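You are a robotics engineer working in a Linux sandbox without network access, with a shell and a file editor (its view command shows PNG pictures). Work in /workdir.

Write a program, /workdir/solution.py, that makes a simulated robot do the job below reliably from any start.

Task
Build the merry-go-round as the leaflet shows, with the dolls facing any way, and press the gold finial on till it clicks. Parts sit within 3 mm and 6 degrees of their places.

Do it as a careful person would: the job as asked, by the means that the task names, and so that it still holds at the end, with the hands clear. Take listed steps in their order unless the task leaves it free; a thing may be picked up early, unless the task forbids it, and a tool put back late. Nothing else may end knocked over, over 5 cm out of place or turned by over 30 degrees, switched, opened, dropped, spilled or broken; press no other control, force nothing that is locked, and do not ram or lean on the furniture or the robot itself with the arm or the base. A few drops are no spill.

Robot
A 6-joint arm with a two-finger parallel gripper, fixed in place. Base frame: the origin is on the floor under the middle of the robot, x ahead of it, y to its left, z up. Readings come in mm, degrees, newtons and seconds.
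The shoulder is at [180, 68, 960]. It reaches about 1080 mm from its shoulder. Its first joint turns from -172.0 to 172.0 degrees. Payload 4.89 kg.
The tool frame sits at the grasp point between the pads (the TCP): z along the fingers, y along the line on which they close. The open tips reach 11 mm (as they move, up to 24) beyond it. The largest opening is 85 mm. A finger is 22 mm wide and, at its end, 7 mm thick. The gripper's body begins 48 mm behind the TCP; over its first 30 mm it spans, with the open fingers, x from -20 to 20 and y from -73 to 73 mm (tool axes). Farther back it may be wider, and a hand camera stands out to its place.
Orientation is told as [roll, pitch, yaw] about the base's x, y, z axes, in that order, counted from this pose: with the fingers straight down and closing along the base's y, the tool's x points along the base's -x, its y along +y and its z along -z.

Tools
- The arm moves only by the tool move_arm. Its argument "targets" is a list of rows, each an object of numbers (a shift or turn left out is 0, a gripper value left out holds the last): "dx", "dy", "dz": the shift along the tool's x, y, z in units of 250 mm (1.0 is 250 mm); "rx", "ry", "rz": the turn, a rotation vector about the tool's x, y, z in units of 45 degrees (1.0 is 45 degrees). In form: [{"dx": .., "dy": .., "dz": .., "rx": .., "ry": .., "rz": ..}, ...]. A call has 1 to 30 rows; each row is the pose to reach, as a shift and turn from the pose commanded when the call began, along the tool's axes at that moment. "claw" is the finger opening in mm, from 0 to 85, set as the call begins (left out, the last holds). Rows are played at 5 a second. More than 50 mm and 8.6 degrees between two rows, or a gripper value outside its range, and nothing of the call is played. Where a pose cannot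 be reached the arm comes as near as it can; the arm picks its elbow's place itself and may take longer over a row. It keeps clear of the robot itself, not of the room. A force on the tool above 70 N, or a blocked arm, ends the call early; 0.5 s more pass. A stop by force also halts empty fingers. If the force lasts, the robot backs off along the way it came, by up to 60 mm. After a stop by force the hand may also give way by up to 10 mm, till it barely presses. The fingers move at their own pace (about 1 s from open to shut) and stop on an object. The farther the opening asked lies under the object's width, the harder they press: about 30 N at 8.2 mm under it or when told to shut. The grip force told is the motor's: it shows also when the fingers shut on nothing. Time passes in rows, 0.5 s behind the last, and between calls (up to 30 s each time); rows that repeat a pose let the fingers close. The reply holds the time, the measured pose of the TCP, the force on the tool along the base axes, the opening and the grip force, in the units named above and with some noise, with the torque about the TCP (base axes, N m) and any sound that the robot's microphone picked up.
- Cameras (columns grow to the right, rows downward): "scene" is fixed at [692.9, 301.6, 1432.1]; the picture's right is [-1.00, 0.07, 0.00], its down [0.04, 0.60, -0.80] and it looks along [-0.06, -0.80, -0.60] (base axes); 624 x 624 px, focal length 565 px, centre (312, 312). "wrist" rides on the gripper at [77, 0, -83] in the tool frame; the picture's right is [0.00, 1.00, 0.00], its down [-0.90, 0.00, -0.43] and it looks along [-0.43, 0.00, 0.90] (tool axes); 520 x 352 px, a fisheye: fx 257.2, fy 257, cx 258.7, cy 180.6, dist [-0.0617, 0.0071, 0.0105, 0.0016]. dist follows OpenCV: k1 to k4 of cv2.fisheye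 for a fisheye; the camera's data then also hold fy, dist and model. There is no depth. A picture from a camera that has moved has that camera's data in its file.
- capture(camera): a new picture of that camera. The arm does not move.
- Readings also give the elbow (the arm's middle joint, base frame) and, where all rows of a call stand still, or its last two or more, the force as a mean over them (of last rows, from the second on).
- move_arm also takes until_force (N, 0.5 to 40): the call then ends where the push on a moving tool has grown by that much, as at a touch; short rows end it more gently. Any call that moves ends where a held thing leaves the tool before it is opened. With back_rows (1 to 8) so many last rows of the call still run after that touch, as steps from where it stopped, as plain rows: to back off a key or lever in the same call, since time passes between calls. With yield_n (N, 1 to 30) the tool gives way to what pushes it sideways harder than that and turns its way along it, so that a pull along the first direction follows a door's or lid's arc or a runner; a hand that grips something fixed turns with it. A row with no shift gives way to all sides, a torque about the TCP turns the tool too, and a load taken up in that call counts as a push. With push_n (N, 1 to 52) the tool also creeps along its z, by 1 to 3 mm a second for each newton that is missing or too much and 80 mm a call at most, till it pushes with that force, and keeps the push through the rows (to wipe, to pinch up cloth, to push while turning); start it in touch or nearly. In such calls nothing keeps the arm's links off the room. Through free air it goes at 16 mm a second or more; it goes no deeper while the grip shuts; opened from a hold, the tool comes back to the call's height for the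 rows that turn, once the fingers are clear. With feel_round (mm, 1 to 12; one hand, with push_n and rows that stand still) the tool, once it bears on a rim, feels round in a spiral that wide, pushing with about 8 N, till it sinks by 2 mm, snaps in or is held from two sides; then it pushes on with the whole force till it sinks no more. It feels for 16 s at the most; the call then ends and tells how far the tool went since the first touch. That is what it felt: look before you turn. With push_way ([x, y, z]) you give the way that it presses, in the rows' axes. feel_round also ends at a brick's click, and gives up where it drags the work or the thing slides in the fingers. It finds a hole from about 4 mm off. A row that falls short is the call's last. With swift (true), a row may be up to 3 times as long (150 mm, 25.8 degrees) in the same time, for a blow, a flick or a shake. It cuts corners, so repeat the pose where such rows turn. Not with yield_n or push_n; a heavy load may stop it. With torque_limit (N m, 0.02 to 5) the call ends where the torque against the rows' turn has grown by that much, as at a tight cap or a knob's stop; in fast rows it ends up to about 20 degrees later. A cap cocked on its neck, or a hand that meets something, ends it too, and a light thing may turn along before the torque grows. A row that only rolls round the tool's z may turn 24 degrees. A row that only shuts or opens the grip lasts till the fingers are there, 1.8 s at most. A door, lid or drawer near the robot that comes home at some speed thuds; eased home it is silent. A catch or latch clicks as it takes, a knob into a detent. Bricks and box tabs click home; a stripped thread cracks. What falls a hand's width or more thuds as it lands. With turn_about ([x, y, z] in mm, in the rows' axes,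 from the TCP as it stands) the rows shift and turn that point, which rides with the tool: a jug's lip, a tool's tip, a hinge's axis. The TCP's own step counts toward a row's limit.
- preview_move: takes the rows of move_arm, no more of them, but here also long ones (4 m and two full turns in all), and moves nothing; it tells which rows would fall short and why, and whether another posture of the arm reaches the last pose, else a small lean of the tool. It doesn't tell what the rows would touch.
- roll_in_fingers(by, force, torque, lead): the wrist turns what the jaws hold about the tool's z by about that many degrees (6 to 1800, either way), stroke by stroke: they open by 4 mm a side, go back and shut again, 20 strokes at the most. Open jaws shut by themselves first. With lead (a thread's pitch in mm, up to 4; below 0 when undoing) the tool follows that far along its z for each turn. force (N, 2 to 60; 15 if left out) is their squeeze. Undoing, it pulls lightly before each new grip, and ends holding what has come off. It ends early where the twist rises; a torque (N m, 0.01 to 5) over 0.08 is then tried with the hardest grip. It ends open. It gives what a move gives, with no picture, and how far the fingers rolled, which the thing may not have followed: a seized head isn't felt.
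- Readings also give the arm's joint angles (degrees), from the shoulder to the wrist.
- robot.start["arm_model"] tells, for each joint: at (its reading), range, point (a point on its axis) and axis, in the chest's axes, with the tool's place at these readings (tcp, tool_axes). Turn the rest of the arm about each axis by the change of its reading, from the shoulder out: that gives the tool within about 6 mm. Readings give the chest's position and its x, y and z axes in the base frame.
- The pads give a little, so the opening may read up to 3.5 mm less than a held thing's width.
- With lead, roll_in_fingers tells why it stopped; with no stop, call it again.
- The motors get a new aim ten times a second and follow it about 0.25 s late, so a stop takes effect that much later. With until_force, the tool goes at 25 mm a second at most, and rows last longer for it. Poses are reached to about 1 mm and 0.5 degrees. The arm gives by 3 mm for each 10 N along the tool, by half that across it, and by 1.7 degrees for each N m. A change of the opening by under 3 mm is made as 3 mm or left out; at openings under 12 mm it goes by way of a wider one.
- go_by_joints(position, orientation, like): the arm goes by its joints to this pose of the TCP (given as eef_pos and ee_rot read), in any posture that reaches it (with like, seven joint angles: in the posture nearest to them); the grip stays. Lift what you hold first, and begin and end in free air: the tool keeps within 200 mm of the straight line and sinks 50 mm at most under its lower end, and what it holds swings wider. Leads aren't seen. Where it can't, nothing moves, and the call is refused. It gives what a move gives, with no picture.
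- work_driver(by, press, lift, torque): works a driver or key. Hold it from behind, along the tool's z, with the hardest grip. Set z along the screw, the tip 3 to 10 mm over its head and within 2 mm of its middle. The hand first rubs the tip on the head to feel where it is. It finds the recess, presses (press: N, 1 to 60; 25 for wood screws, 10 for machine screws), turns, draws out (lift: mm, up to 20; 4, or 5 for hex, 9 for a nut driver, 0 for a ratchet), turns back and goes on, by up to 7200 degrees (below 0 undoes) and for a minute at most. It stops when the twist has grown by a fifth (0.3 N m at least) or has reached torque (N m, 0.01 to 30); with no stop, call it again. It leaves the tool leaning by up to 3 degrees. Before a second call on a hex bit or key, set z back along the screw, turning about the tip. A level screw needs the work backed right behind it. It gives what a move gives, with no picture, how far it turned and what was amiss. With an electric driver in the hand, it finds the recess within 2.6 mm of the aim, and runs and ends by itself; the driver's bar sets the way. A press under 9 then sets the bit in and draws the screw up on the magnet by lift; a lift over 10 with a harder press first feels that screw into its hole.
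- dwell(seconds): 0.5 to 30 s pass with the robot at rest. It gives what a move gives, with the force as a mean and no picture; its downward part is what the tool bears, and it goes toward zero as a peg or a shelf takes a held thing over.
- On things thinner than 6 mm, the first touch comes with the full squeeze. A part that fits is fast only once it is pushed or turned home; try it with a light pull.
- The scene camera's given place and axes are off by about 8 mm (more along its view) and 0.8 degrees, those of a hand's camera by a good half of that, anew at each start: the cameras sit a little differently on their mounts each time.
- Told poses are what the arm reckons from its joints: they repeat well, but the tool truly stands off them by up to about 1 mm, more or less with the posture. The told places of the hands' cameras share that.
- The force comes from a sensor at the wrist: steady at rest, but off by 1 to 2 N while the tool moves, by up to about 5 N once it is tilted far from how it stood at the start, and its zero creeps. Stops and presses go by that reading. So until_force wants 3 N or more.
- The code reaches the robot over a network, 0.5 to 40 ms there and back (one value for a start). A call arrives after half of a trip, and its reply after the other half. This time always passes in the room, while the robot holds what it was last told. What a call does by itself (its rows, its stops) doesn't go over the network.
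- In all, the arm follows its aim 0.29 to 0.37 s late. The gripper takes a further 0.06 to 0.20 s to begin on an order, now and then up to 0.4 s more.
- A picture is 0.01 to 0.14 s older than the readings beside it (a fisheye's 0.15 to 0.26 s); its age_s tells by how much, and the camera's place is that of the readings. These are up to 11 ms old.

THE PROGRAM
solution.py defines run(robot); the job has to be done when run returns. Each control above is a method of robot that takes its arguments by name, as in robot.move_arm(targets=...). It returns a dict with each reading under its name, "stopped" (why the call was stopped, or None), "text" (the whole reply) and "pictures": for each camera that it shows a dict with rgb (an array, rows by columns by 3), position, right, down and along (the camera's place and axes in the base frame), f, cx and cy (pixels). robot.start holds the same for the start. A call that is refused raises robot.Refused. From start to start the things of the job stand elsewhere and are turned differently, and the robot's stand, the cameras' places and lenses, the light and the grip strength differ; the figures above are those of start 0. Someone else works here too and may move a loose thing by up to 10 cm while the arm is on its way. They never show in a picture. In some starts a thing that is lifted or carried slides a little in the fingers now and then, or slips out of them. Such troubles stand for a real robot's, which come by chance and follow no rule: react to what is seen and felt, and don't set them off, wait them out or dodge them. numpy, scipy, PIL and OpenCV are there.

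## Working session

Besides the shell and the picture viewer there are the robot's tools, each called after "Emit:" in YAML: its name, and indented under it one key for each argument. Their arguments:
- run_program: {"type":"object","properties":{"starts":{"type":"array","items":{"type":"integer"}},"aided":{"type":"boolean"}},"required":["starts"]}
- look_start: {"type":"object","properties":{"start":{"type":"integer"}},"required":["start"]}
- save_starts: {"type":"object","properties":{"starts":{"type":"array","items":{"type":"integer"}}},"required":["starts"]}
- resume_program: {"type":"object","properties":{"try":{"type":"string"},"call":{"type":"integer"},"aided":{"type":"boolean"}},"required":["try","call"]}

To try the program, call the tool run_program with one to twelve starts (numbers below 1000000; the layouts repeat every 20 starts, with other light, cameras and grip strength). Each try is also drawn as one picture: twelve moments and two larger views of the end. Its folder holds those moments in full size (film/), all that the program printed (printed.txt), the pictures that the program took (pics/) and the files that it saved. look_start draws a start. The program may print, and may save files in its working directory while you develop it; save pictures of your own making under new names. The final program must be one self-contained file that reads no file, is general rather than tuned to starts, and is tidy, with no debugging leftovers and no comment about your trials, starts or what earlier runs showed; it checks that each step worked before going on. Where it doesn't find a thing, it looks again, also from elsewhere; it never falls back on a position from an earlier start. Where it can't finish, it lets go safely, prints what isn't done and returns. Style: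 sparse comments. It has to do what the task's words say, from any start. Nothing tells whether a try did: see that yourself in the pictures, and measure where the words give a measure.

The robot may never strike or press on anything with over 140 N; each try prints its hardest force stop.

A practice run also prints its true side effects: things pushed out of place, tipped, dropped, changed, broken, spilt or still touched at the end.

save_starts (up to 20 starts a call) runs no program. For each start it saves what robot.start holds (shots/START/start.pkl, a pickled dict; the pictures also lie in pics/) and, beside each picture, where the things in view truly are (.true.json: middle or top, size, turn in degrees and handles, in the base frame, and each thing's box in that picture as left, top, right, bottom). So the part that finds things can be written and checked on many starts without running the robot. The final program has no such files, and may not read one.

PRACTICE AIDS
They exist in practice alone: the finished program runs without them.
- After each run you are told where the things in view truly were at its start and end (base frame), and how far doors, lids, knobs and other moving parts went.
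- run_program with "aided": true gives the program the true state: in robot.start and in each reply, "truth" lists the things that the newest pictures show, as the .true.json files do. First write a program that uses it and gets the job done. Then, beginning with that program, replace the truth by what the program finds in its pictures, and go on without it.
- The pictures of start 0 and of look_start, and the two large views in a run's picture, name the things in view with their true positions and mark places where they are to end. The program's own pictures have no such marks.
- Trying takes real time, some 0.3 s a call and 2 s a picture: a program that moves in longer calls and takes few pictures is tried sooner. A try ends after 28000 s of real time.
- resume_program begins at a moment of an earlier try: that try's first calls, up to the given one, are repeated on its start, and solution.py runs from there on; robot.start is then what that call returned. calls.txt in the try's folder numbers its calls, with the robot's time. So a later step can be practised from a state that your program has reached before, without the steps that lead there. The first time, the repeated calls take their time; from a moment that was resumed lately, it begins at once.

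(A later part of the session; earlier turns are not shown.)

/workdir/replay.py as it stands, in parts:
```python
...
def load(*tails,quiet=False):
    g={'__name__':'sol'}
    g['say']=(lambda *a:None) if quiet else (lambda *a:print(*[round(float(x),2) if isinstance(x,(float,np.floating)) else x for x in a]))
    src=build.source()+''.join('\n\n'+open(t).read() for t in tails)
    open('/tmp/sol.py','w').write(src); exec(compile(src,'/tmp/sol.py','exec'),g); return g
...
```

View /workdir/runs/012_start4/film.png

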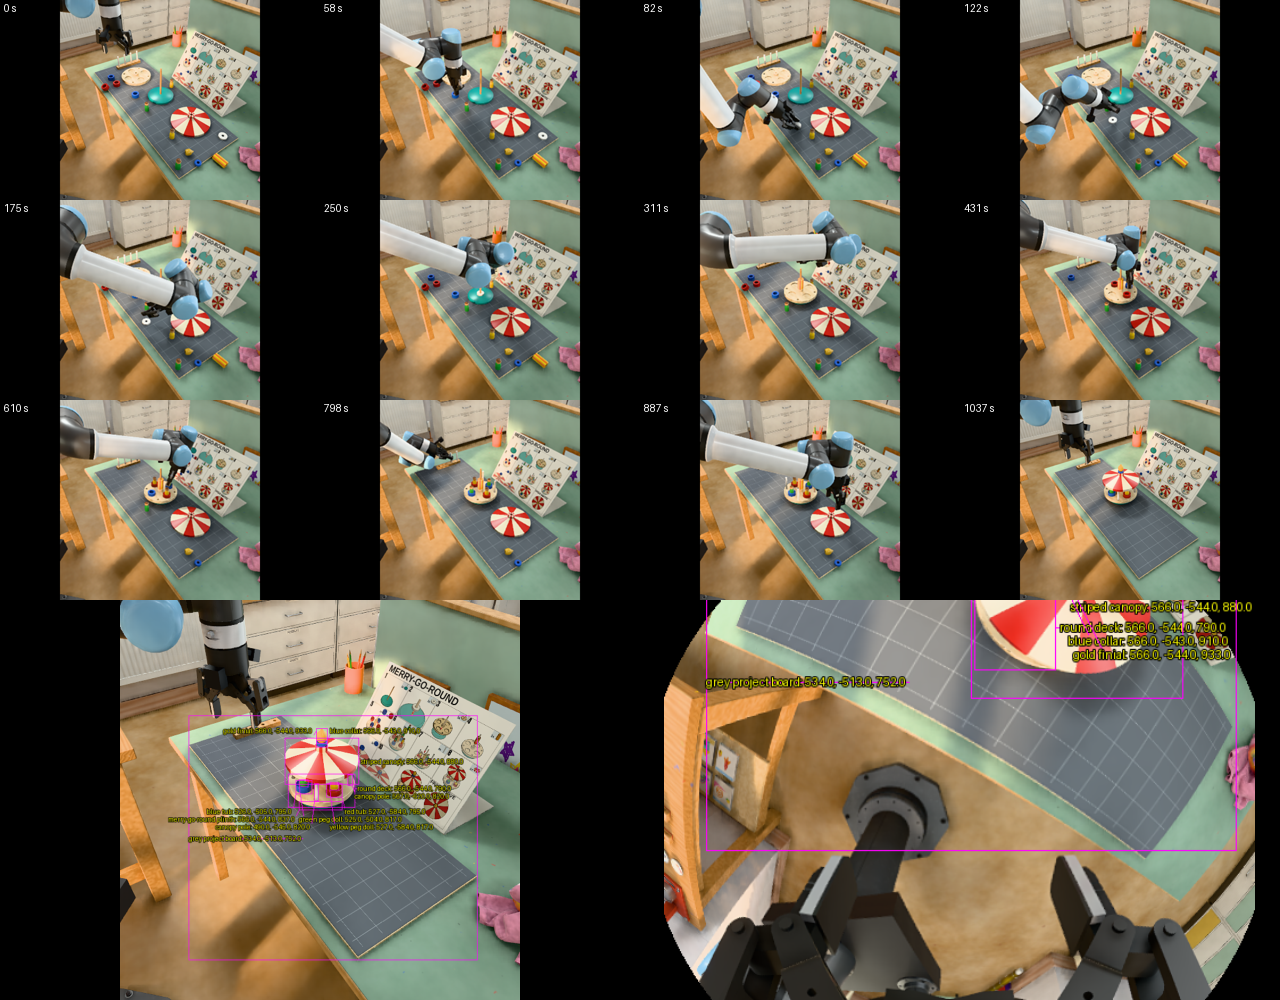

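```bash
cd /workdir; grep -v '^  #' runs/012_start4/trace.txt | grep -v stock | cut -c1-230
```

```text
calibration 774 0.2 [ 534.39 -512.66  748.34 -135.  ]
board [ 534.4  -512.68  748.14 -135.  ] felt 748.14
mount [ 3.06  1.58  1.26  0.39 -0.07  0.21]
plinth [ 566.26 -544.32  748.14] missing {}
===== Seat(kind='ring', foot=18, entry=178.0, drop=0.0, radius=0.0, angle=0.0) 18
pick ring upright [ 343.7  -865.99  747.91] s 0.81 cost 28.22 foot[11.9  0.  23.2] lean-40.0 s0.81
held foot[11.1 -0.  23.1] lean-40.0 s0.81 | firm foot[10.1  0.  23.1] lean-40.1 s0.74 | slid foot[ 7.8  0.  26.8] lean-39.2 s0.77 | true ('[-0.4 -1.   0.3]', 0)
pick ring upright [ 336.5  -567.95  747.96] s 0.81 cost 24.49 foot[11.9 -0.  23.2] lean-40.0 s0.81
held foot[10.9 -0.  23.4] lean-39.7 s0.81 | firm foot[ 9.9  0.1 23.5] lean-39.9 s0.63 | slid foot[ 8.   0.1 26.5] lean-39.5 s0.64 | true ('[-0.4 -0.5 -0.3]', 0)
pick ring upright [ 378.86 -539.7   747.9 ] s 0.8 cost 24.71 foot[11.9 -0.  23.2] lean-40.0 s0.80
held foot[11.4 -0.  23.8] lean-39.9 s0.80 | firm foot[ 9.6  0.1 23.3] lean-40.7 s0.73 | slid foot[ 9.7  0.1 23.2] lean-41.1 s0.73 | true ('[-0.8 -0.3 -1. ]', 0)
pick ring upright [ 377.19 -539.84  747.91] s 0.81 cost 24.7 foot[11.9  0.  23.2] lean-40.0 s0.81
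held foot[10.7 -0.  23.3] lean-40.1 s0.81 | firm foot[ 9.8  0.1 23.1] lean-41.0 s0.72 | slid foot[ 9.8  0.1 23. ] lean-41.5 s0.70 | true ('[ 0.  -1.  -0.4]', 0)
pick ring upright [ 364.43 -512.63  748.19] s 0.88 cost 20.42 foot[-12.1   0.   22.4] lean54.0 s0.88
held foot[-12.8  -0.   21.6] lean54.2 s0.88 | firm foot[-12.8   0.2  21.7] lean53.6 s0.69 | slid foot[-13.5   0.2  22.9] lean50.1 s0.72 | true ('[ 0.5 -1.   0.3]', 0)
held foot[-12.8   0.2  21.7] lean53.6 s0.69 | firm foot[-12.8   0.3  21.5] lean53.3 s0.77 | slid foot[-12.9   0.3  21.9] lean50.2 s0.79 | true ('[ 0.2 -1.   0.1]', 0)
toy plinth [ 566.26 -544.32  748.14] turn 0.0 s 0.0 moved 0.0 | true [([718.0, -365.0, 764.0], 47.0, 0)]
  lined [  0.33   0.52 181.05] [ 0.17 -0.06  0.  ]
  sunk [ -0.07  -0.28 165.85] misses 0
  lined [  0.1    0.   174.15] [ 0.17 -0.06  0.  ]
  sunk [-0.11  0.55 18.17] misses 1
toy plinth [ 566.11 -544.09  748.24] turn -0.0 s 0.89 moved 0.27 | true [([718.0, -365.0, 764.0], 47.0, 0)]
sits ring 0.0 s 0.87 off [-0.31  0.19  1.68] tilt 1.34 turn 
===== Seat(kind='deck', foot=26, entry=178.0, drop=0.0, radius=0.0, angle=0.0) 106
pick deck upright [ 718.54 -365.18  748.03] s 0.53 cost 20.11 foot[-24.8  -0.   34.1] lean50.0 s0.53
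held foot[-25.6  -0.   33.8] lean50.3 s0.53 | firm foot[-26.    0.1  34.2] lean50.7 s0.57 | slid foot[-26.1   0.1  34.5] lean50.7 s0.57 | true ('[ 0.3 -0.4 -0.1]', 0)
held foot[-26.    0.1  34.2] lean50.7 s0.57 | firm foot[-26.3   0.1  34.5] lean50.5 s0.65 | slid foot[-26.4   0.1  34.8] lean50.3 s0.65 | true ('[ 0.6 -0.6 -0. ]', 1)
  lined [  0.01   0.17 183.57] [-0.34 -0.09  0.  ]
  sunk [ 0.53 -0.06 24.87] misses 0
toy deck [ 566.63 -543.9   774.06] turn -135.09 s 0.57 moved 0.55 | true [([566.0, -544.0, 790.0], 45.0, 0)]
sits deck 0.0 s 0.57 off [-0.    0.25 -0.18] tilt 0.51 turn 0.29
===== Seat(kind='column', foot=58, entry=178.0, drop=0.0, radius=0.0, angle=0.0) 130
pick column lying [ 196.29 -871.86  753.88] s 0.88 cost 25.46 foot[-27.6   0.   31.5] lean58.0 s0.88
held foot[-29.   -0.   31.4] lean58.0 s0.88 | firm foot[-29.6   0.2  31.3] lean58.8 s0.83 | slid foot[-30.7   0.2  32.6] lean59.2 s0.86 | true ('[-0.  -0.3  0.1]', 90)
held foot[-29.6   0.2  31.3] lean58.8 s0.83 | firm foot[-29.5   0.3  31.6] lean58.8 s0.83 | slid foot[-30.    0.3  32.1] lean58.9 s0.83 | true ('[ 0.9 -0.5 -0. ]', 180)
toy deck [ 566.63 -543.9   774.14] turn -135.09 s 0.0 moved 0.0 | true [([566.0, -544.0, 790.0], 45.0, 0)]
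  lined [  0.28   0.31 181.32] [0.06 0.16 0.  ]
  sunk [ 0.02 -0.22 57.24] misses 0
toy deck [ 566.89 -543.81  774.2 ] turn -134.97 s 0.67 moved 0.27 | true [([566.0, -544.0, 790.0], 45.0, 0)]
sits column 0.0 s 0.67 off [ 0.17 -0.17  0.13] tilt 0.22 turn -0.5
===== Seat(kind='red tub', foot=36, entry=42, drop=0, radius=56.0, angle=0) 155
pick red tub leaning [ 578.8  -224.97  745.97] s 0.75 cost 20.49 foot[-2.  -0.  31.3] lean-0.0 s0.75
held foot[-2.9 -0.  31.5] lean0.1 s0.75 | firm foot[-3.7  0.2 32.4] lean0.2 s0.67 | slid foot[-5.4  0.2 34.6] lean0.7 s0.74 | true ('[ 1.1 -0.4 -0.6]', 21)
held foot[-3.7  0.2 32.4] lean0.2 s0.67 | firm foot[-4.   0.2 33.1] lean0.2 s0.86 | slid foot[-4.8  0.2 34. ] lean0.4 s0.87 | true ('[ 2.5 -0.4 -2.2]', 1)
toy deck [ 566.65 -543.24  773.37] turn -134.85 s 0.58 moved 0.62 | true [([566.0, -544.0, 790.0], 45.0, 0)]
  lined [-0.28  0.47 45.35] [-0.32 -0.19  0.  ]
  sunk [ 0.32  0.27 35.15] misses 0
toy deck [ 566.51 -543.55  774.13] turn -135.28 s 0.68 moved 0.34 | true [([566.0, -544.0, 790.0], 45.0, 0)]
sits red tub 0 s 0.78 off [-0.03 -0.25 -1.58] tilt 2.37 turn 
===== Seat(kind='red tub', foot=36, entry=42, drop=0, radius=56.0, angle=180) 179
pick red tub upright [ 615.59 -275.5   748.17] s 0.8 cost 18.26 foot[-2.  -0.  31.3] lean0.0 s0.80
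held foot[-3.  -0.  31.6] lean0.1 s0.80 | firm foot[-3.5  0.3 32.5] lean0.7 s0.80 | slid foot[-5.4  0.2 34.9] lean1.4 s0.87 | true ('[ 0.4  0.6 -0. ]', 0)
held foot[-3.5  0.3 32.5] lean0.7 s0.80 | firm foot[-4.1  0.3 33.4] lean0.5 s0.68 | slid foot[-5.7  0.3 35.4] lean1.1 s0.71 | true ('[ 1.2 -0.5 -1.2]', 1)
toy deck [ 566.77 -543.16  773.11] turn -135.29 s 0.84 moved 0.48 | true [([566.0, -544.0, 790.0], 45.0, 0)]
  lined [ 0.33 -0.49 45.83] [ 0.11 -0.27  0.  ]
  sunk [ 0.25 -0.75 33.72] misses 0
toy deck [ 566.33 -543.88  773.94] turn -135.24 s 0.76 moved 0.85 | true [([566.0, -544.0, 790.0], 45.0, 0)]
sits red tub 180 s 0.82 off [-0.64 -0.46 -0.24] tilt 1.4 turn 
===== Seat(kind='blue tub', foot=36, entry=42, drop=0, radius=56.0, angle=90) 204
pick blue tub upright [ 540.2  -409.66  747.8 ] s 0.86 cost 18.15 foot[-2.   0.  31.3] lean-0.0 s0.86
held foot[-1.9 -0.  31.9] lean0.2 s0.86 | firm foot[-2.8  0.1 32.6] lean0.2 s0.80 | slid foot[-4.4  0.1 34.7] lean0.5 s0.85 | true ('[ 0.3 -0.3 -0.8]', 1)
held foot[-2.8  0.1 32.6] lean0.2 s0.80 | firm foot[-3.3  0.1 32.8] lean0.4 s0.62 | slid foot[-4.3  0.2 34.1] lean1.2 s0.62 | true ('[ 1.  -0.6 -1.3]', 0)
toy deck [ 566.91 -543.79  773.18] turn -135.13 s 0.74 moved 0.59 | true [([566.0, -544.0, 790.0], 45.0, 0)]
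  lined [ 0.06 -0.16 44.74] [-0.4   0.34  0.  ]
  sunk [ 0.46 -0.06 37.44] misses 0
toy deck [ 566.1  -543.69  773.86] turn -134.04 s 0.81 moved 0.81 | true [([566.0, -544.0, 790.0], 46.0, 0)]
sits blue tub 90 s 0.82 off [-0.34  0.57 -1.66] tilt 4.45 turn 
===== Seat(kind='blue tub', foot=36, entry=42, drop=0, radius=56.0, angle=270) 228
pick blue tub upright [ 668.81 -222.72  747.72] s 0.83 cost 19.43 foot[-2.  -0.  31.3] lean-0.0 s0.83
held foot[-3.   0.  31.7] lean-0.1 s0.83 | firm foot[-3.4  0.  32.3] lean-0.2 s0.76 | slid foot[-4.8  0.1 34.1] lean0.1 s0.78 | true ('[ 0.3 -1.2 -0.4]', 0)
held foot[-3.4  0.  32.3] lean-0.2 s0.76 | firm foot[-3.9  0.1 32.7] lean0.1 s0.74 | slid foot[-5.4  0.1 34.7] lean0.5 s0.75 | true ('[ 0.8 -0.8 -1.4]', 0)
toy deck [ 566.36 -543.85  773.91] turn -134.37 s 0.75 moved 0.3 | true [([566.0, -544.0, 790.0], 46.0, 0)]
  lined [ 0.17  0.16 44.89] [-0.09  0.18  0.  ]
  sunk [-0.23 -0.49 34.29] misses 0
toy deck [ 566.28 -543.41  774.07] turn -134.55 s 0.87 moved 0.44 | true [([566.0, -544.0, 790.0], 45.0, 0)]
sits blue tub 270 s 0.8 off [-0.45  0.44 -1.93] tilt 2.21 turn 
===== Seat(kind='yellow doll', foot=41, entry=58, drop=5.5, radius=56.0, angle=0) 252
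pick yellow doll upright [ 296.94 -644.57  748.2 ] s 0.73 cost 32.05 foot[-9.9  0.  37.7] lean15.0 s0.73
held foot[-11.1   0.   37.8] lean15.1 s0.73 | firm foot[-11.3   0.2  37.5] lean16.2 s0.64 | slid foot[-9.8  0.2 35.5] lean16.6 s0.65 | true ('[-0.4 -0.9  0.8]', 0)
held foot[-11.3   0.2  37.5] lean16.2 s0.64 | firm foot[-11.    0.2  37.3] lean16.2 s0.57 | slid foot[-9.5  0.2 35.2] lean16.6 s0.60 | true ('[-0.3 -0.8  0.7]', 1)
toy deck [ 566.39 -544.24  773.58] turn -134.46 s 0.86 moved 0.83 | true [([566.0, -544.0, 790.0], 45.0, 0)]
  lined [ 0.01  0.46 60.61] [0.03 0.06 0.  ]
  sunk [ 0.01  0.26 46.31] misses 0
toy deck [ 566.36 -544.1   773.97] turn -134.62 s 0.89 moved 0.15 | true [([566.0, -544.0, 790.0], 45.0, 0)]
sits yellow doll 0 s 0.59 off [0.39 2.5  0.55] tilt 8.21 turn 
toy deck [ 565.89 -543.67  773.69] turn -134.59 s 0.85 moved 0.63 | true [([566.0, -544.0, 790.0], 45.0, 0)]
sits yellow doll 0 s 0.66 off [-0.13 -0.27 -1.01] tilt 0.61 turn 
===== Seat(kind='yellow doll', foot=41, entry=58, drop=5.5, radius=56.0, angle=180) 280
pick yellow doll upright [ 661.66 -591.25  748.2 ] s 0.75 cost 36.66 foot[-2.  -0.  36.9] lean-0.0 s0.75
held foot[-3.5 -0.  37.2] lean-0.2 s0.75 | firm foot[-3.8  0.2 37.2] lean1.3 s0.67 | slid foot[-2.4  0.3 35.1] lean2.3 s0.70 | true ('[ 0.6 -0.2  0.4]', 0)
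held foot[-3.8  0.2 37.2] lean1.3 s0.67 | firm foot[-3.5  0.2 37.1] lean1.4 s0.62 | slid foot[-2.2  0.2 35.1] lean2.2 s0.65 | true ('[-0.2 -0.8  0. ]', 1)
toy deck [ 566.23 -544.08  773.79] turn -134.63 s 0.83 moved 0.53 | true [([566.0, -544.0, 790.0], 45.0, 0)]
  lined [-0.22  0.27 60.8 ] [-0.22  0.24  0.  ]
  sunk [-0.02 -0.53 46.9 ] misses 0
toy deck [ 566.6  -543.51  774.19] turn -134.38 s 0.89 moved 0.68 | true [([566.0, -544.0, 790.0], 45.0, 0)]
sits yellow doll 180 s 0.53 off [ 0.24 -0.57  0.47] tilt 0.15 turn 
===== Seat(kind='green doll', foot=41, entry=58, drop=5.5, radius=56.0, angle=90) 302
pick green doll upright [ 154.17 -687.66  748.18] s 0.73 cost 32.83 foot[-9.9 -0.  37.7] lean15.0 s0.73
held foot[-10.6   0.   38.5] lean14.9 s0.73 | firm foot[-11.1   0.1  38.1] lean16.4 s0.76 | slid foot[-9.3  0.2 35.6] lean17.0 s0.79 | true ('[ 0.  -0.5  0.2]', 0)
held foot[-11.1   0.1  38.1] lean16.4 s0.76 | firm foot[-10.4   0.2  38. ] lean16.0 s0.57 | slid foot[-9.1  0.3 36.4] lean16.2 s0.58 | true ('[-0.3 -0.4  1. ]', 1)
toy deck [ 566.62 -544.43  773.52] turn -134.53 s 0.88 moved 0.92 | true [([566.0, -544.0, 790.0], 45.0, 0)]
  lined [-0.17 -0.78 60.96] [-0.11  0.31  0.  ]
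  sunk [ 0.13 -0.48 46.56] misses 0
toy deck [ 566.25 -543.91  773.95] turn -134.62 s 0.92 moved 0.64 | true [([566.0, -544.0, 790.0], 45.0, 0)]
sits green doll 90 s 0.41 off [-0.64  0.53 -0.17] tilt 0.19 turn 
===== Seat(kind='green doll', foot=41, entry=58, drop=5.5, radius=56.0, angle=270) 326
pick green doll upright [ 444.29 -496.44  748.15] s 0.67 cost 29.88 foot[-22.6  -0.   29.9] lean58.0 s0.67
held foot[-24.1  -0.   29.7] lean58.1 s0.67 | firm foot[-23.5   0.2  30.1] lean56.8 s0.58 | slid foot[-21.    0.3  27.2] lean56.2 s0.65 | true ('[ 0.2 -0.7 -0.2]', 1)
held foot[-23.5   0.2  30.1] lean56.8 s0.58 | firm foot[-23.6   0.3  29.5] lean56.9 s0.59 | slid foot[-22.    0.3  27.5] lean56.7 s0.56 | true ('[-1.   0.1  0.3]', 2)
toy deck [ 565.48 -543.94  773.66] turn -134.53 s 0.88 moved 0.77 | true [([566.0, -544.0, 790.0], 45.0, 0)]
  lined [ 0.07 -0.01 63.5 ] [0.2  0.28 0.  ]
  sunk [-0.13  0.09 55.7 ] misses 0
  lined [-0.32 -0.66 59.55] [-0.18 -0.35  0.  ]
  sunk [-0.22 -0.56 46.75] misses 1
toy deck [ 566.24 -543.92  774.21] turn -134.64 s 0.89 moved 0.76 | true [([566.0, -544.0, 790.0], 45.0, 0)]
sits green doll 270 s 0.47 off [ 0.24  0.17 -0.63] tilt 0.27 turn 
===== Seat(kind='pole', foot=30, entry=42, drop=0, radius=76.0, angle=135) 353
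pick pole upright [ 795.18 -230.2   748.13] s 0.63 cost 32.23 foot[-43.4  -0.   38.7] lean58.0 s0.63
held foot[-44.   0.  38.] lean58.1 s0.63 | firm foot[-44.7  -0.1  37.1] lean58.5 s0.39 | slid foot[-46.   -0.1  37.7] lean59.2 s0.41 | true ('[0.8 0.2 0.1]', 0)
held foot[-44.7  -0.1  37.1] lean58.5 s0.39 | firm foot[-44.4  -0.   37.7] lean58.1 s0.49 | slid foot[-46.8  -0.   40. ] lean58.9 s0.49 | true ('[1. 0. 1.]', 1)
toy deck [ 566.57 -543.7   773.49] turn -134.56 s 0.89 moved 0.39 | true [([566.0, -544.0, 790.0], 45.0, 0)]
  lined [ 0.74  1.01 45.3 ] [-0.05  0.15  0.  ]
  sunk [ 0.22  0.68 28.09] misses 0
toy deck [ 566.45 -543.97  774.28] turn -134.05 s 0.9 moved 0.29 | true [([565.0, -544.0, 790.0], 46.0, 0)]
sits pole 135 s 0.59 off [-0.42 -1.55 -0.02] tilt 1.6 turn 
===== Seat(kind='pole', foot=30, entry=42, drop=0, radius=76.0, angle=45) 378
pick pole upright [ 827.66 -260.45  748.14] s 0.7 cost 34.29 foot[-43.4   0.   38.7] lean58.0 s0.70
held foot[-44.    0.   38.6] lean58.0 s0.70 | firm foot[-43.4  -0.1  39.5] lean57.5 s0.52 | slid foot[-44.6  -0.1  40.7] lean57.7 s0.52 | true ('[0.3 0.9 0.8]', 0)
held foot[-43.4  -0.1  39.5] lean57.5 s0.52 | firm foot[-43.7  -0.1  39.1] lean57.7 s0.50 | slid foot[-45.   -0.1  40.3] lean58.1 s0.50 | true ('[-0.1 -0.3 -0.4]', 1)
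toy deck [ 565.8  -544.53  773.39] turn -134.06 s 0.9 moved 0.85 | true [([565.0, -544.0, 790.0], 46.0, 0)]
  lined [-0.51  0.9  44.44] [-0.32 -0.18  0.  ]
  sunk [-0.71  0.5  28.14] misses 0
toy deck [ 566.2  -543.79  774.25] turn -134.58 s 0.88 moved 0.83 | true [([566.0, -543.0, 790.0], 45.0, 0)]
sits pole 45 s 0.52 off [0.39 0.16 0.  ] tilt 0.58 turn 
===== Seat(kind='pole', foot=30, entry=42, drop=0, radius=76.0, angle=225) 403
pick pole upright [ 858.99 -293.65  748.13] s 0.65 cost 30.38 foot[-43.4  -0.   38.7] lean58.0 s0.65
held foot[-44.2   0.   37.8] lean58.2 s0.65 | firm foot[-44.9  -0.   36.8] lean58.8 s0.38 | slid foot[-46.2  -0.1  37.6] lean59.4 s0.39 | true ('[-0.   0.3 -0. ]', 0)
held foot[-44.9  -0.   36.8] lean58.8 s0.38 | firm foot[-44.3   0.   37.7] lean58.1 s0.49 | slid foot[-45.7   0.   39.2] lean58.4 s0.52 | true ('[1.1 0.8 1.1]', 1)
toy deck [ 566.18 -543.08  773.54] turn -134.53 s 0.89 moved 0.72 | true [([566.0, -543.0, 790.0], 45.0, 0)]
  lined [ 0.04 -0.44 45.17] [0.18 0.48 0.  ]
  sunk [ 0.22 -0.44 28.57] misses 0
toy deck [ 566.3  -543.68  774.16] turn -134.68 s 0.91 moved 0.62 | true [([566.0, -544.0, 790.0], 45.0, 0)]
sits pole 225 s 0.58 off [-0.45  0.39 -0.08] tilt 0.37 turn 
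===== Seat(kind='pole', foot=30, entry=42, drop=0, radius=76.0, angle=315) 428
pick pole upright [ 891.12 -325.04  748.18] s 0.71 cost 33.99 foot[-43.4  -0.   38.7] lean58.0 s0.71
held foot[-44.2   0.   39.3] lean58.0 s0.71 | firm foot[-45.   -0.1  38.3] lean58.4 s0.46 | slid foot[-46.8  -0.   40.3] lean58.9 s0.46 | true ('[-0.   0.4 -0.3]', 0)
held foot[-45.   -0.1  38.3] lean58.4 s0.46 | firm foot[-44.6  -0.   39. ] lean57.9 s0.49 | slid foot[-45.   -0.   39.6] lean58.0 s0.50 | true ('[ 0.2 -0.5  0.2]', 0)
toy deck [ 565.89 -544.66  773.6 ] turn -134.55 s 0.87 moved 1.06 | true [([566.0, -544.0, 790.0], 45.0, 0)]
  lined [ 0.6  -0.67 44.42] [0.04 0.32 0.  ]
  sunk [ 0.21 -0.45 27.74] misses 0
toy deck [ 566.29 -543.76  774.19] turn -134.06 s 0.9 moved 0.98 | true [([566.0, -544.0, 790.0], 46.0, 0)]
sits pole 315 s 0.56 off [ 0.18  0.18 -0.07] tilt 0.29 turn 
toy deck [ 566.93 -543.96  773.6 ] turn -134.09 s 0.86 moved 0.67 | true [([566.0, -544.0, 790.0], 46.0, 0)]
sits deck 0.0 s 0.86 off [-0.03 -0.06 -0.68] tilt 0.17 turn -44.47
sits column 0.0 s 0.64 off [ 0.05 -0.03  1.1 ] tilt 1.05 turn 0.0
sits red tub 0 s 0.5 off [-0.3  -0.25 -2.27] tilt 0.65 turn 
sits red tub 180 s 0.51 off [ 0.08  0.09 -1.  ] tilt 4.07 turn 
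sits blue tub 90 s 0.77 off [ 0.31  0.08 -1.74] tilt 0.85 turn 
sits blue tub 270 s 0.76 off [-0.09 -0.09 -2.03] tilt 1.64 turn 
sits yellow doll 0 s 0.66 off [-0.04 -0.05 -0.74] tilt 1.62 turn 
sits yellow doll 180 s 0.71 off [-0.09 -0.49 -0.99] tilt 0.18 turn 
sits green doll 90 s 0.79 off [ 0.1  -0.41 -1.18] tilt 0.85 turn 
sits green doll 270 s 0.75 off [-0.58  0.37 -1.11] tilt 0.36 turn 
sits pole 135 s 0.73 off [ 0.03 -0.23 -0.27] tilt 0.38 turn 
sits pole 45 s 0.61 off [-0.02 -0.18 -0.81] tilt 0.26 turn 
sits pole 225 s 0.71 off [ 0.51 -0.24 -0.3 ] tilt 0.35 turn 
sits pole 315 s 0.62 off [-0.07  0.25 -0.87] tilt 0.21 turn 
===== Seat(kind='canopy', foot=107, entry=178.0, drop=0.0, radius=0.0, angle=0.0) 459
pick canopy upright [ 407.53 -717.7   748.14] s 0.91 cost 15.76 foot[-2.   0.  61.6] lean-0.0 s0.91
held foot[-2.4 -0.  62.3] lean-0.0 s0.91 | firm foot[-2.5  0.2 62.5] lean-0.0 s0.80 | slid foot[-2.6  0.3 62.4] lean-0.7 s0.81 | true ('[ 0.5 -0.5  0.7]', 0)
held foot[-2.5  0.2 62.5] lean-0.0 s0.80 | firm foot[-2.5  0.3 62.8] lean0.3 s0.71 | slid foot[-2.6  0.3 63. ] lean0.2 s0.71 | true ('[-0.  -0.4  0.1]', 0)
  lined [  0.01   0.   183.55] [-0.07  0.05  0.  ]
  sunk [ -0.13  -0.09 106.55] misses 0
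toy canopy [ 566.56 -544.03  855.15] turn -134.09 s 0.7 moved 0.38 | true [([566.0, -544.0, 790.0], 46.0, 0)]
sits canopy 0.0 s 0.72 off [ 0.11 -0.16  0.16] tilt 0.35 turn 0.5
===== Seat(kind='collar', foot=157, entry=178.0, drop=0.0, radius=0.0, angle=0.0) 483
pick collar upright [ 186.93 -763.13  748.01] s 0.76 cost 15.75 foot[-2.5 -0.  25. ] lean0.0 s0.76
held foot[-4.1 -0.  25. ] lean-0.1 s0.76 | firm foot[-4.8  0.  24.7] lean-0.3 s0.47 | slid foot[-10.5  -0.   39. ] lean-17.9 s0.39 | true None
held foot[-4.8  0.  24.7] lean-0.3 s0.47 | firm foot[-4.6  0.1 25.7] lean-1.2 s0.52 | slid foot[-0.9  0.1 21.5] lean-14.5 s0.62 | true None
toy canopy [ 566.77 -544.06  855.08] turn -134.09 s 0.79 moved 0.21 | true [([566.0, -544.0, 790.0], 46.0, 0)]
  lined [ -0.36   0.63 181.17] [ 0.11 -0.08  0.  ]
  sunk [ -0.06  -0.17 163.97] misses 0
  lined [  0.2    0.   171.57] [ 0.11 -0.08  0.  ]
  sunk [ -0.    -0.16 155.76] misses 1
toy canopy [ 567.02 -543.8   855.12] turn -134.09 s 0.77 moved 0.37 | true [([566.0, -544.0, 790.0], 46.0, 0)]
sits collar 0.0 s 0.67 off [-0.3  -0.2  -1.92] tilt 2.8 turn 
===== Seat(kind='finial', foot=167, entry=178.0, drop=7, radius=0.0, angle=0.0) 510
pick finial lying [ 222.66 -709.94  760.94] s 0.8 cost 21.37 foot[-12.9   0.   17.6] lean72.0 s0.80
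held foot[-14.3   0.   17.6] lean71.8 s0.80 | firm foot[-14.3   0.   16.9] lean74.0 s0.56 | slid foot[-17.6  -0.1  21.9] lean76.1 s0.57 | true None
held foot[-14.3   0.   16.9] lean74.0 s0.56 | firm foot[-14.2   0.2  17.3] lean74.0 s0.52 | slid foot[-16.3   0.1  19.4] lean75.3 s0.54 | true None
toy canopy [ 567.02 -543.8   855.14] turn -134.09 s 0.0 moved 0.0 | true [([566.0, -544.0, 790.0], 46.0, 0)]
  lined [ -0.51   0.63 180.9 ] [-0.15  0.19  0.  ]
  sunk [ -0.72   0.49 177.9 ] misses 0
  lined [  0.21   0.17 180.88] [ 0.08 -0.39  0.  ]
  sunk [ -0.19   0.17 178.08] misses 1
  lined [  1.38  -0.11 180.9 ] [0.01 0.14 0.  ]
  sunk [  1.38  -0.11 179.2 ] misses 2
  lined [ -1.32  -0.01 180.7 ] [0.01 0.14 0.  ]
  sunk [ -1.5    0.06 170.62] misses 3
toy canopy [ 565.72 -543.94  855.16] turn -134.09 s 0.46 moved 1.3 | true [([566.0, -544.0, 790.0], 46.0, 0)]
sits finial 0.0 s 0.57 off [-0.02 -0.13  0.75] tilt 2.99 turn 
```

```bash
cd /workdir; sed -n '/===== Seat(kind=.ring/,/===== Seat(kind=.deck/p' runs/012_start0/trace.txt | cut -c1-250 | head -90
```

```text
===== Seat(kind='ring', foot=18, entry=178.0, drop=0.0, radius=0.0, angle=0.0) 18
  #19 t58.0 n1  [582.3, -392.4, 850.3] [0.1, 0.0, -45.0] F [-0.2, 0.1, -0.1] g 0.0 24.1    
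  #20 t61.6 n15 {'claw': 85} [495.0, -848.7, 851.0] [0.0, 54.3, 50.0] F [1.1, 1.7, -1.1] g 85.1 0.1    
  #21 t62.9 n3  [495.3, -848.6, 843.7] [-0.3, 54.5, 49.8] F [1.3, 1.5, -1.1] g 85.1 0.1  MF[1.19, 1.47, -1.06]  
  #22 capture
   stock ring [ 488.35 -857.31  748.44] -> [ 489.48 -857.46  748.33] 0.89
pick ring upright [ 489.48 -857.46  748.33] s 0.89 cost 24.86 foot[-12.1  -0.   22.4] lean54.0 s0.89
  #23 t65.1 n3 {'claw': np.int64(58)} [496.3, -848.8, 843.8] [0.2, 54.1, 50.2] F [1.4, 1.6, -0.9] g 58.5 0.1  MF[1.34, 1.63, -1.0]  
  #24 t69.0 n16 {'until_force': 8} [496.1, -849.3, 771.3] [0.2, 54.1, 50.2] F [1.5, 1.5, -0.7] g 58.5 0.0    
  #25 t70.4 n1 {'claw': 31.0} [496.1, -849.3, 771.3] [0.2, 54.1, 50.2] F [1.4, 1.4, -0.7] g 39.1 21.0  MF[1.37, 1.59, -0.71]  
  #26 t71.3 n1  [496.1, -849.3, 771.3] [0.2, 54.1, 50.2] F [1.3, 1.4, -0.5] g 39.1 21.5  MF[1.35, 1.58, -0.69]  
  #27 t73.5 n8  [496.2, -849.1, 843.0] [0.2, 54.1, 50.2] F [1.1, 1.5, -1.9] g 39.1 21.4    
  #28 capture
held foot[-11.8  -0.   22.5] lean54.1 s0.89 | firm foot[-12.3  -0.1  22.7] lean54.6 s0.61 | slid foot[-15.2   0.   27.4] lean50.6 s0.75 | true ('[ 0.4 -0.5  0.5]', 1)
  #29 t75.4 n2  [496.1, -849.5, 896.8] [0.2, 54.1, 50.2] F [1.2, 1.3, -1.1] g 39.1 20.6    
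  #30 t78.5 n12  [674.1, -498.8, 970.3] [0.4, 50.6, 75.2] F [2.9, 0.8, -1.3] g 39.1 20.8  MF[3.1, 1.5, -1.62]  
  #31 capture
held foot[-15.2   0.   27.4] lean50.6 s0.75 | firm foot[-15.1  -0.1  27.5] lean50.6 s0.74 | slid foot[-15.2  -0.1  27.7] lean49.3 s0.74 | true ('[ 3.7 -1.  -4.7]', 4)
toy plinth [ 670.51 -509.95  748.34] turn 0.0 s 0.0 moved 0.0 | true [([841.0, -354.0, 764.0], -135.0, 0)]
  #32 t79.9 n3  [673.0, -499.8, 963.2] [-0.3, 50.5, 74.6] F [2.9, 1.1, -1.3] g 39.1 21.2    
  #33 t81.0 n2  [674.1, -500.0, 962.4] [-0.3, 50.5, 74.6] F [2.6, 1.2, -1.6] g 39.1 21.5    
  #34 t82.0 n2  [674.1, -498.8, 960.2] [-0.5, 51.0, 74.5] F [2.9, 1.3, -1.8] g 39.1 21.0    
  #35 t83.1 n2  [673.0, -499.9, 960.3] [-0.3, 50.5, 74.6] F [2.7, 1.2, -1.6] g 39.1 20.4    
  #36 t84.1 n2  [674.0, -499.8, 958.1] [-0.3, 50.5, 74.6] F [2.8, 0.8, -1.8] g 39.1 21.3    
  lined [  0.31  -0.17 180.59] [-0.09  0.02  0.  ]
  #37 t88.6 n19 {'until_force': 4} [674.1, -499.9, 933.3] [-0.4, 50.5, 74.6] F [3.0, 1.1, -1.7] g 39.1 21.6    
  #38 t94.4 n26 {'until_force': 10, 'yield_n': 2.5} [673.9, -499.8, 805.3] [-0.4, 50.5, 74.6] F [2.7, 1.4, -1.5] g 39.1 21.0    
  #39 t97.1 n10 {'until_force': 5} [673.8, -499.8, 791.0] [-0.3, 50.5, 74.6] F [2.7, 1.4, -1.5] g 39.1 21.2    
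  sunk [ 0.11 -0.17 13.49] misses 0
TROUBLE ring it met nothing where its seat should be
  #40 t103.8 n30 {'until_force': 12, 'yield_n': 2.5} [673.5, -499.6, 939.9] [-0.3, 50.5, 74.6] F [2.7, 1.1, -2.0] g 39.1 20.1    
  #41 t105.6 n6 {'until_force': 12, 'yield_n': 2.5} [673.6, -499.7, 971.0] [-0.3, 50.5, 74.6] F [2.8, 1.3, -1.8] g 39.1 21.2    
  #42 t107.5 n4  [603.3, -359.9, 942.2] [0.1, 50.9, 90.2] F [3.7, 0.9, -2.2] g 39.1 20.6    
  #43 t109.6 n7  [603.6, -360.7, 816.3] [0.1, 50.9, 90.2] F [3.7, 1.1, -2.1] g 39.1 20.1  MF[3.72, 1.04, -2.24]  
  #44 t111.6 n7 {'until_force': 6} [603.6, -360.8, 786.1] [0.1, 50.9, 90.2] F [3.3, 0.8, -2.0] g 39.1 20.9    
  #45 t114.8 n11 {'until_force': 4} [603.8, -360.5, 771.9] [0.1, 50.9, 90.2] F [3.4, 1.3, -1.0] g 39.1 20.4 stopped in row 11: TOUCH   
  #46 t115.9 n1 {'claw': 47.0} [603.8, -360.5, 771.9] [0.1, 50.9, 90.2] F [3.2, 0.9, -1.6] g 47.1 0.0  MF[3.1, 0.84, -1.59]  
  #47 t116.8 n1  [603.8, -360.5, 771.9] [0.1, 50.9, 90.2] F [3.0, 0.9, -1.9] g 47.1 0.1  MF[3.11, 0.83, -1.65]  
  #48 t118.4 n5  [603.5, -360.1, 843.5] [0.1, 50.9, 90.1] F [3.6, 1.1, -2.0] g 47.1 0.1    
  #49 t120.3 n6 {'claw': 85} [669.1, -402.9, 950.0] [-0.5, 49.9, 89.5] F [3.6, 1.0, -1.7] g 85.1 0.0  MF[3.62, 0.87, -1.86]  
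  #50 capture
  #51 t122.9 n9 {'claw': 85} [669.7, -557.9, 977.3] [-0.2, -0.2, 89.8] F [0.4, 0.7, -0.2] g 85.1 0.1  MF[0.36, 0.99, 0.26]  
  #52 capture
  #53 t126.8 n15 {'claw': 85} [586.7, -510.3, 963.1] [0.2, -12.3, 0.1] F [0.6, -0.3, -0.1] g 85.1 0.0  MF[0.72, -0.3, -0.38]  
  #54 capture
toy plinth [ 670.84 -509.96  748.12] turn -0.0 s 0.76 moved 0.33 | true [([841.0, -354.0, 764.0], -135.0, 0)]
   stock blue tub [ 526.63 -433.28  748.87] -> [ 526.7  -433.24  748.1 ] 0.8
   stock green doll [ 470.25 -494.96  748.63] -> [ 469.45 -494.7   748.5 ] 0.73
   stock ring [ 603.9  -372.3   748.44] -> [ 603.59 -371.06  747.66] 0.72
===== Seat(kind='ring', foot=18, entry=178.0, drop=0.0, radius=0.0, angle=0.0) 54
  #55 t131.6 n12 {'claw': 85} [614.0, -367.1, 843.8] [0.0, 53.7, 20.0] F [-0.9, 1.9, 0.3] g 85.1 0.1  MF[-1.2, 1.98, 0.18]  
  #56 capture
   stock blue tub [ 526.7  -433.24  748.1 ] -> [ 526.9  -432.33  748.03] 0.79
   stock ring [ 603.59 -371.06  747.66] -> [ 604.11 -370.32  748.2 ] 0.88
pick ring upright [ 604.11 -370.32  748.2 ] s 0.88 cost 21.18 foot[-12.1   0.   22.9] lean54.0 s0.88
  #57 t134.0 n3 {'claw': np.int64(58)} [615.2, -366.3, 843.8] [0.0, 53.7, 20.0] F [-1.2, 2.0, 0.3] g 58.1 0.0  MF[-1.07, 1.79, 0.25]  
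  #58 t137.9 n16 {'until_force': 8} [614.8, -366.3, 771.0] [0.0, 53.7, 20.0] F [-1.1, 1.7, 0.5] g 58.1 0.1    
  #59 t139.9 n1 {'claw': 31.0} [614.8, -366.3, 771.0] [0.0, 53.7, 20.0] F [-0.7, 2.0, 0.4] g 39.9 29.1  MF[-0.83, 1.78, 0.32]  
  #60 t140.8 n1  [614.8, -366.3, 771.0] [0.0, 53.7, 20.0] F [-0.7, 1.7, 0.0] g 39.9 29.2  MF[-0.82, 1.82, 0.31]  
  #61 t143.1 n8  [614.6, -366.6, 843.5] [0.0, 53.7, 20.0] F [-0.9, 2.0, -0.2] g 39.9 28.6    
  #62 capture
held foot[-11.  -0.  23.] lean53.7 s0.88 | firm foot[-11.4  -0.1  22.6] lean53.5 s0.74 | slid foot[-11.8  -0.2  23.4] lean50.4 s0.75 | true ('[ 0.2 -1.  -0.1]', 0)
  #63 t145.0 n3  [613.6, -366.9, 933.4] [0.1, 53.6, 20.1] F [-1.3, 1.9, -0.6] g 39.9 29.3    
  #64 t146.8 n6  [677.8, -502.5, 963.7] [-0.2, 53.1, 44.7] F [1.1, 2.3, -1.0] g 39.9 29.4  MF[1.75, 1.11, -0.85]  
  #65 capture
held foot[-11.4  -0.1  22.6] lean53.5 s0.74 | firm foot[-11.7  -0.1  23.2] lean53.8 s0.65 | slid foot[-12.3  -0.2  24.1] lean59.5 s0.67 | true ('[ 0.2 -0.6  1.3]', 1)
toy plinth [ 670.84 -509.96  748.34] turn 0.0 s 0.0 moved 0.0 | true [([841.0, -354.0, 764.0], -135.0, 0)]
  #66 t148.0 n2  [679.1, -502.7, 957.5] [-0.1, 53.8, 44.7] F [1.1, 1.8, -0.8] g 39.9 28.8    
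  #67 t149.1 n2  [678.5, -501.9, 956.6] [-0.1, 53.8, 44.7] F [1.1, 1.5, -0.9] g 39.9 29.2    
  #68 t150.1 n2  [678.2, -502.8, 954.9] [-0.1, 53.8, 44.7] F [0.9, 1.7, -0.6] g 39.9 29.2    
  #69 t151.2 n2  [679.2, -501.7, 954.0] [-0.8, 53.5, 44.2] F [0.9, 1.7, -0.9] g 39.9 29.4    
  #70 t152.2 n2  [678.1, -502.9, 953.1] [-0.1, 53.8, 44.7] F [0.9, 1.8, -0.8] g 39.9 29.9    
  lined [ -0.54  -0.54 181.25] [-0.04 -0.17  0.  ]
  #71 t154.2 n20 {'until_force': 4} [678.4, -502.2, 948.1] [-0.1, 53.8, 44.7] F [1.0, 1.7, -1.4] g 39.9 29.6 stopped in row 7: TOUCH   
  sunk [ -0.24   0.16 176.25] misses 0
  #72 t155.5 n3  [678.6, -502.5, 956.9] [-0.1, 53.8, 44.7] F [1.0, 1.5, -1.0] g 39.9 29.7    
  #73 t156.5 n2  [678.5, -502.5, 955.9] [-0.8, 53.5, 44.1] F [0.9, 1.6, -1.1] g 39.9 29.1    
  lined [  0.07  -0.17 184.  ] [0.05 0.34 0.  ]
  #74 t160.7 n22 {'until_force': 4} [678.9, -501.6, 937.0] [-0.7, 53.5, 44.2] F [1.6, 2.2, -0.2] g 39.9 29.6 stopped in row 18: TOUCH   
  sunk [  0.45   0.75 165.1 ] misses 1
  #75 t161.9 n3  [678.8, -502.4, 946.3] [-0.1, 53.8, 44.7] F [1.7, 2.0, -0.9] g 39.9 29.8    
  #76 t163.0 n2  [678.9, -501.6, 944.3] [0.0, 53.8, 44.7] F [1.3, 2.1, -1.0] g 39.9 29.6    
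  #77 t164.0 n2  [678.8, -501.5, 943.4] [-1.3, 53.8, 43.8] F [1.2, 2.0, -0.8] g 39.9 29.7    
  #78 t165.1 n2  [678.8, -502.4, 941.3] [0.0, 53.8, 44.7] F [1.0, 2.0, -0.5] g 39.9 29.2    
  #79 t166.2 n2  [679.8, -501.4, 941.4] [-0.1, 53.8, 44.7] F [0.7, 2.1, -0.6] g 39.9 29.3    
  lined [  0.71   0.22 169.55] [-0.04 -0.17  0.  ]
  #80 t169.0 n11 {'until_force': 4} [679.7, -501.3, 927.8] [-0.1, 53.8, 44.7] F [1.0, 1.3, -0.5] g 39.9 29.4    
  #81 t174.9 n26 {'until_force': 10, 'yield_n': 2.5} [679.7, -501.8, 800.0] [-0.1, 53.8, 44.7] F [0.7, 1.8, -0.7] g 39.9 29.6    
  #82 t177.7 n11 {'until_force': 5} [679.8, -501.7, 789.2] [-0.1, 53.8, 44.7] F [1.3, 1.7, 0.0] g 39.9 29.3 stopped in row 11: TOUCH   
  sunk [ 0.71 -0.08 17.35] misses 1
```

```bash
cd /workdir; sed -n '/===== Seat(kind=.ring/,/TROUBLE/p' runs/012_start1/trace.txt | cut -c1-250 | head -42 | tail -26; grep -n -B12 -A3 REFUSED runs/012_start1/trace.txt | cut -c1-250
```

```text
  #30 t81.5 n3  [295.6, -526.2, 815.5] [0.0, -39.8, -60.0] F [-1.6, 2.6, -3.3] g 40.0 27.8  MF[-1.33, 2.46, -3.3]  
  #31 t83.5 n7 {'until_force': 6} [295.6, -526.4, 786.0] [0.0, -39.8, -60.0] F [-1.2, 2.4, -3.4] g 40.0 27.2    
  #32 t86.5 n11 {'until_force': 4} [295.6, -526.1, 772.8] [0.0, -39.8, -59.9] F [-1.3, 3.0, -2.7] g 40.0 27.3 stopped in row 11: TOUCH   
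  #33 t88.1 n1 {'claw': 47.0} [295.6, -526.1, 772.8] [0.0, -39.8, -60.0] F [-1.0, 2.5, -3.5] g 46.8 0.0  MF[-1.16, 2.63, -3.38]  
  #34 t88.9 n1  [295.6, -526.1, 772.8] [0.0, -39.8, -60.0] F [-1.2, 2.7, -3.5] g 46.8 0.1  MF[-1.2, 2.59, -3.46]  
  #35 t90.5 n5  [295.7, -526.2, 844.2] [0.0, -39.8, -60.0] F [-1.4, 2.6, -3.8] g 46.8 0.1    
  #36 t97.5 n25 {'claw': 85} [292.1, -524.6, 841.9] [0.0, 54.0, 129.8] F [-1.8, 3.7, -4.4] g 85.2 0.0  MF[-1.74, 3.74, -4.17]  
  #37 capture
   stock canopy [ 370.12 -681.62  747.56] -> [ 370.63 -681.46  747.31] 0.81
   stock ring [ 299.5  -532.56  747.35] -> [ 299.59 -531.74  747.74] 0.88
pick ring upright [ 299.59 -531.74  747.74] s 0.88 cost 20.78 foot[-12.1   0.   22.4] lean54.0 s0.88
  #38 t100.3 n3 {'claw': np.int64(58)} [293.1, -523.9, 842.9] [0.0, 54.0, 129.9] F [-2.1, 3.4, -4.6] g 58.4 0.0  MF[-1.9, 3.58, -4.5]  
  #39 t104.1 n16 {'until_force': 8} [292.3, -523.7, 770.7] [0.0, 54.0, 129.9] F [-1.9, 3.8, -3.9] g 58.4 0.0    
  #40 t106.1 n1 {'claw': 31.0} [292.3, -523.7, 770.7] [0.0, 54.0, 129.9] F [-2.1, 3.6, -3.8] g 39.2 21.4  MF[-1.94, 3.68, -3.86]  
  #41 t106.9 n1  [292.3, -523.7, 770.7] [0.0, 54.0, 129.9] F [-1.9, 3.6, -3.9] g 39.2 21.5  MF[-1.92, 3.69, -3.88]  
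  #42 t109.1 n8  [291.9, -523.1, 842.3] [0.0, 53.9, 129.9] F [-2.2, 3.3, -4.7] g 39.2 21.9    
  #43 capture
held foot[-11.9   0.   22.5] lean53.8 s0.88 | firm foot[-12.1   0.3  24.3] lean54.3 s0.68 | slid foot[-14.8   0.4  28.2] lean47.4 s0.84 | true ('[1.3 0.7 0.8]', 0)
  #44 t110.9 n4  [292.8, -511.1, 816.8] [0.2, 47.5, 134.8] F [-1.8, 2.9, -4.2] g 39.2 21.7  MF[-1.89, 3.09, -4.47]  
  #45 t112.9 n7 {'until_force': 6} [292.8, -511.5, 787.0] [0.3, 47.6, 134.8] F [-2.0, 2.8, -3.7] g 39.2 22.2    
  #46 t115.7 n11 {'until_force': 4} [292.2, -510.5, 772.0] [0.1, 47.7, 134.7] F [-2.3, 3.9, -0.7] g 38.8 21.6    
  #47 t116.7 n1 {'claw': 47.0} [292.8, -511.4, 770.9] [0.1, 47.7, 134.7] F [-1.5, 2.9, -3.7] g 46.8 0.1  MF[-1.89, 3.18, -3.06]  
  #48 t117.5 n1  [292.7, -511.5, 770.9] [0.1, 47.7, 134.7] F [-1.8, 2.9, -3.7] g 46.8 0.0  MF[-1.73, 2.99, -3.8]  
  #49 t119.1 n5  [292.3, -510.5, 843.2] [0.1, 47.7, 134.7] F [-1.5, 2.8, -4.1] g 46.8 0.2    
  #50 t121.4 n4 {'claw': 85} [291.1, -511.7, 842.3] [-0.1, 54.5, 139.8] F [-2.4, 3.4, -4.0] g 84.8 0.0  MF[-1.87, 3.57, -3.58]  
  #51 capture
197-  #141 capture
198-   stock column [ 152.45 -596.73  747.98] -> [ 152.6  -596.39  747.28] 0.83
199-   stock yellow doll [ 245.12 -594.62  747.63] -> [ 245.73 -594.7   747.21] 0.66
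200-pick column upright [ 152.6  -596.39  747.28] s 0.83 cost 34.58 foot[-27.6   0.   19.5] lean58.0 s0.83
201-  #142 t296.2 n3 {'claw': np.int64(48)} [161.5, -593.1, 856.2] [0.1, 57.6, -178.5] F [-1.1, 3.2, -0.7] g 47.6 0.0   ["out of reach, approached as far as the arm can: row 1 (row 1: the arm would meet the robot's body; short by 11.0 mm and 1.0 degr
202-  #143 t300.2 n17 {'until_force': 8} [151.4, -596.8, 781.0] [0.1, 57.7, -179.5] F [-1.2, 3.3, -0.7] g 47.6 0.0    
203-  #144 t302.2 n1 {'claw': 21.0} [151.3, -596.9, 780.9] [-0.3, 58.1, -179.8] F [-1.4, 3.5, -0.8] g 28.8 21.8  MF[-1.29, 3.58, -0.83]  
204-  #145 t303.0 n1  [151.3, -596.9, 780.9] [-0.3, 58.1, -179.8] F [-1.6, 3.4, -0.9] g 28.8 21.9  MF[-1.3, 3.59, -0.88]  
205-  #146 t305.0 n8  [151.4, -596.5, 836.6] [-0.3, 58.1, -179.8] F [-1.3, 2.9, -2.0] g 28.8 21.8   ["out of reach, approached as far as the arm can: row 7 (row 7: the arm would meet the robot's body; short by 16.0 mm and 0.0 degrees)"] 
206-  #147 capture
207-held foot[-27.7   0.   19.2] lean58.0 s0.83 | firm foot[-28.1   0.1  19. ] lean58.3 s0.62 | slid foot[-28.5   0.1  19.6] lean58.4 s0.63 | true ('[ 1.7  1.8 -0.8]', 0)
208-  #148 t306.3 n2  [151.4, -596.6, 836.5] [-0.3, 58.1, -179.8] F [-1.5, 2.7, -1.8] g 28.8 21.4   ["out of reach, approached as far as the arm can: row 1 (row 1: the arm would meet the robot's body; short by 18.0 mm and 0.0 degrees)"] 
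209:  #149 move_arm REFUSED row 1 steps farther than a row can; nothing moved
210-TROUBLE column the arm refused a move: row 1 steps farther than a row can; nothing moved
211-  #150 t307.5 n1  [151.4, -596.6, 836.5] [-0.3, 58.1, -179.8] F [-1.5, 2.9, -1.8] g 28.8 21.7   ["out of reach, approached as far as the arm can: row 1 (row 1: the arm would meet the robot's body; short by 21.0 mm and 0.0 degrees)"] 
212-  #151 t311.7 n18  [286.0, -520.1, 857.5] [0.4, 58.1, -45.3] F [0.8, -2.2, 5.8] g 28.8 21.6    
```

```bash
cd /workdir; cat > /tmp/a.py <<'E'
import pickle,glob
for f in sorted(glob.glob('runs/01*/replies.pkl'))+sorted(glob.glob('runs/00[89]*/replies.pkl')):
    L=pickle.load(open(f,'rb'))
    for n,(nm,k,r) in enumerate(L):
        if isinstance(r,dict) and 'out of reach' in r.get('text',''):
            print(f[5:16],n,r['eef_pos'],r['ee_rot'],r['joint angles'],r['elbow'],[l for l in r['text'].split('\n') if 'out of reach' in l][0][48:200])
print(L[0][2]['arm_model'])
print(L[0][2]['text'])
E
./py /tmp/a.py; grep -c . runs/012_start*/trace.txt; grep -n -i "preview" -r runs/*/calls.txt | head
```

```text
012_start1/ 140 [161.2, -593.1, 856.0] [0.1, 57.7, -178.6] [-112.6, 32.8, 0.0, 102.3, 102.5, 39.4, 50.3] [-21.9, -216.1, 1316.9] row 10 (row 10: the arm would meet the robot's body; short by 13.0 mm and 1.0 degrees)
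012_start1/ 142 [161.5, -593.1, 856.2] [0.1, 57.6, -178.5] [-112.5, 32.8, 0.0, 102.3, 102.5, 39.4, 50.4] [-22.0, -214.8, 1317.0] row 1 (row 1: the arm would meet the robot's body; short by 11.0 mm and 1.0 degrees)
012_start1/ 146 [151.4, -596.5, 836.6] [-0.3, 58.1, -179.8] [-113.5, 35.2, 0.0, 102.1, 104.0, 39.1, 50.0] [-31.1, -226.8, 1307.1] row 7 (row 7: the arm would meet the robot's body; short by 16.0 mm and 0.0 degrees)
012_start1/ 148 [151.4, -596.6, 836.5] [-0.3, 58.1, -179.8] [-113.5, 35.2, 0.0, 102.1, 104.1, 39.1, 50.0] [-31.1, -226.8, 1307.1] row 1 (row 1: the arm would meet the robot's body; short by 18.0 mm and 0.0 degrees)
012_start1/ 150 [151.4, -596.6, 836.5] [-0.3, 58.1, -179.8] [-113.5, 35.2, 0.0, 102.1, 104.1, 39.1, 50.0] [-31.1, -226.8, 1307.1] row 1 (row 1: the arm would meet the robot's body; short by 21.0 mm and 0.0 degrees)
{'at': [-60.29, -17.94, 0.0, 112.51, 94.61, 90.05, -60.28], 'range': [[-170.0, 170.0], [-95.0, 112.0], [0.0, 0.0], [2.0, 164.0], [-66.0, 273.0], [-170.0, 170.0], [-175.0, 175.0]], 'point': [[60.0, 0.0, 0.0], [179.9, 68.4, 0.0], [179.9, 68.4, 0.0], [1.2, 117.2, 404.3], [194.8, -222.2, 373.1], [305.2, -159.3, 373.1], [354.7, -246.2, 273.2]], 'axis': [[0.0, 0.0, 1.0], [0.8686, 0.4956, 0.0], [0.0, 0.0, 0.0], [0.8686, 0.4956, 0.0], [-0.8686, -0.4956, 0.0], [-0.4956, 0.8686, -0.0009], [-0.0004, -0.0012, -1.0]], 'slides': [False, False, False, False, False, False, False], 'tcp': [354.6, -246.4, 131.2], 'tool_axes': [[-1.0, 0.0002, 0.0004], [0.0002, 1.0, -0.0012], [-0.0004, -0.0012, -1.0]]}
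time: 0.0
eef_pos: [354.7, -246.5, 1091.2]
ee_rot: [-0.1, 0.0, 0.0]
contact_force: [0.0, 0.0, 0.0]
torque: [0.0, 0.0, 0.0]
finger_gap: 85.1
gripper_force: 0.0
joint angles: [-60.3, -17.9, 0.0, 112.5, 94.6, 90.1, -60.3]
elbow: [1.0, 116.9, 1364.1]
chest position: [-0.0, 0.2, 960.0]
chest axes: [[1.0, -0.0002, 0.0], [0.0002, 1.0, 0.0], [0.0, 0.0, 1.0]]
runs/012_start0/trace.txt:546
runs/012_start1/trace.txt:558
runs/012_start4/trace.txt:802
runs/012_start8/trace.txt:346
```

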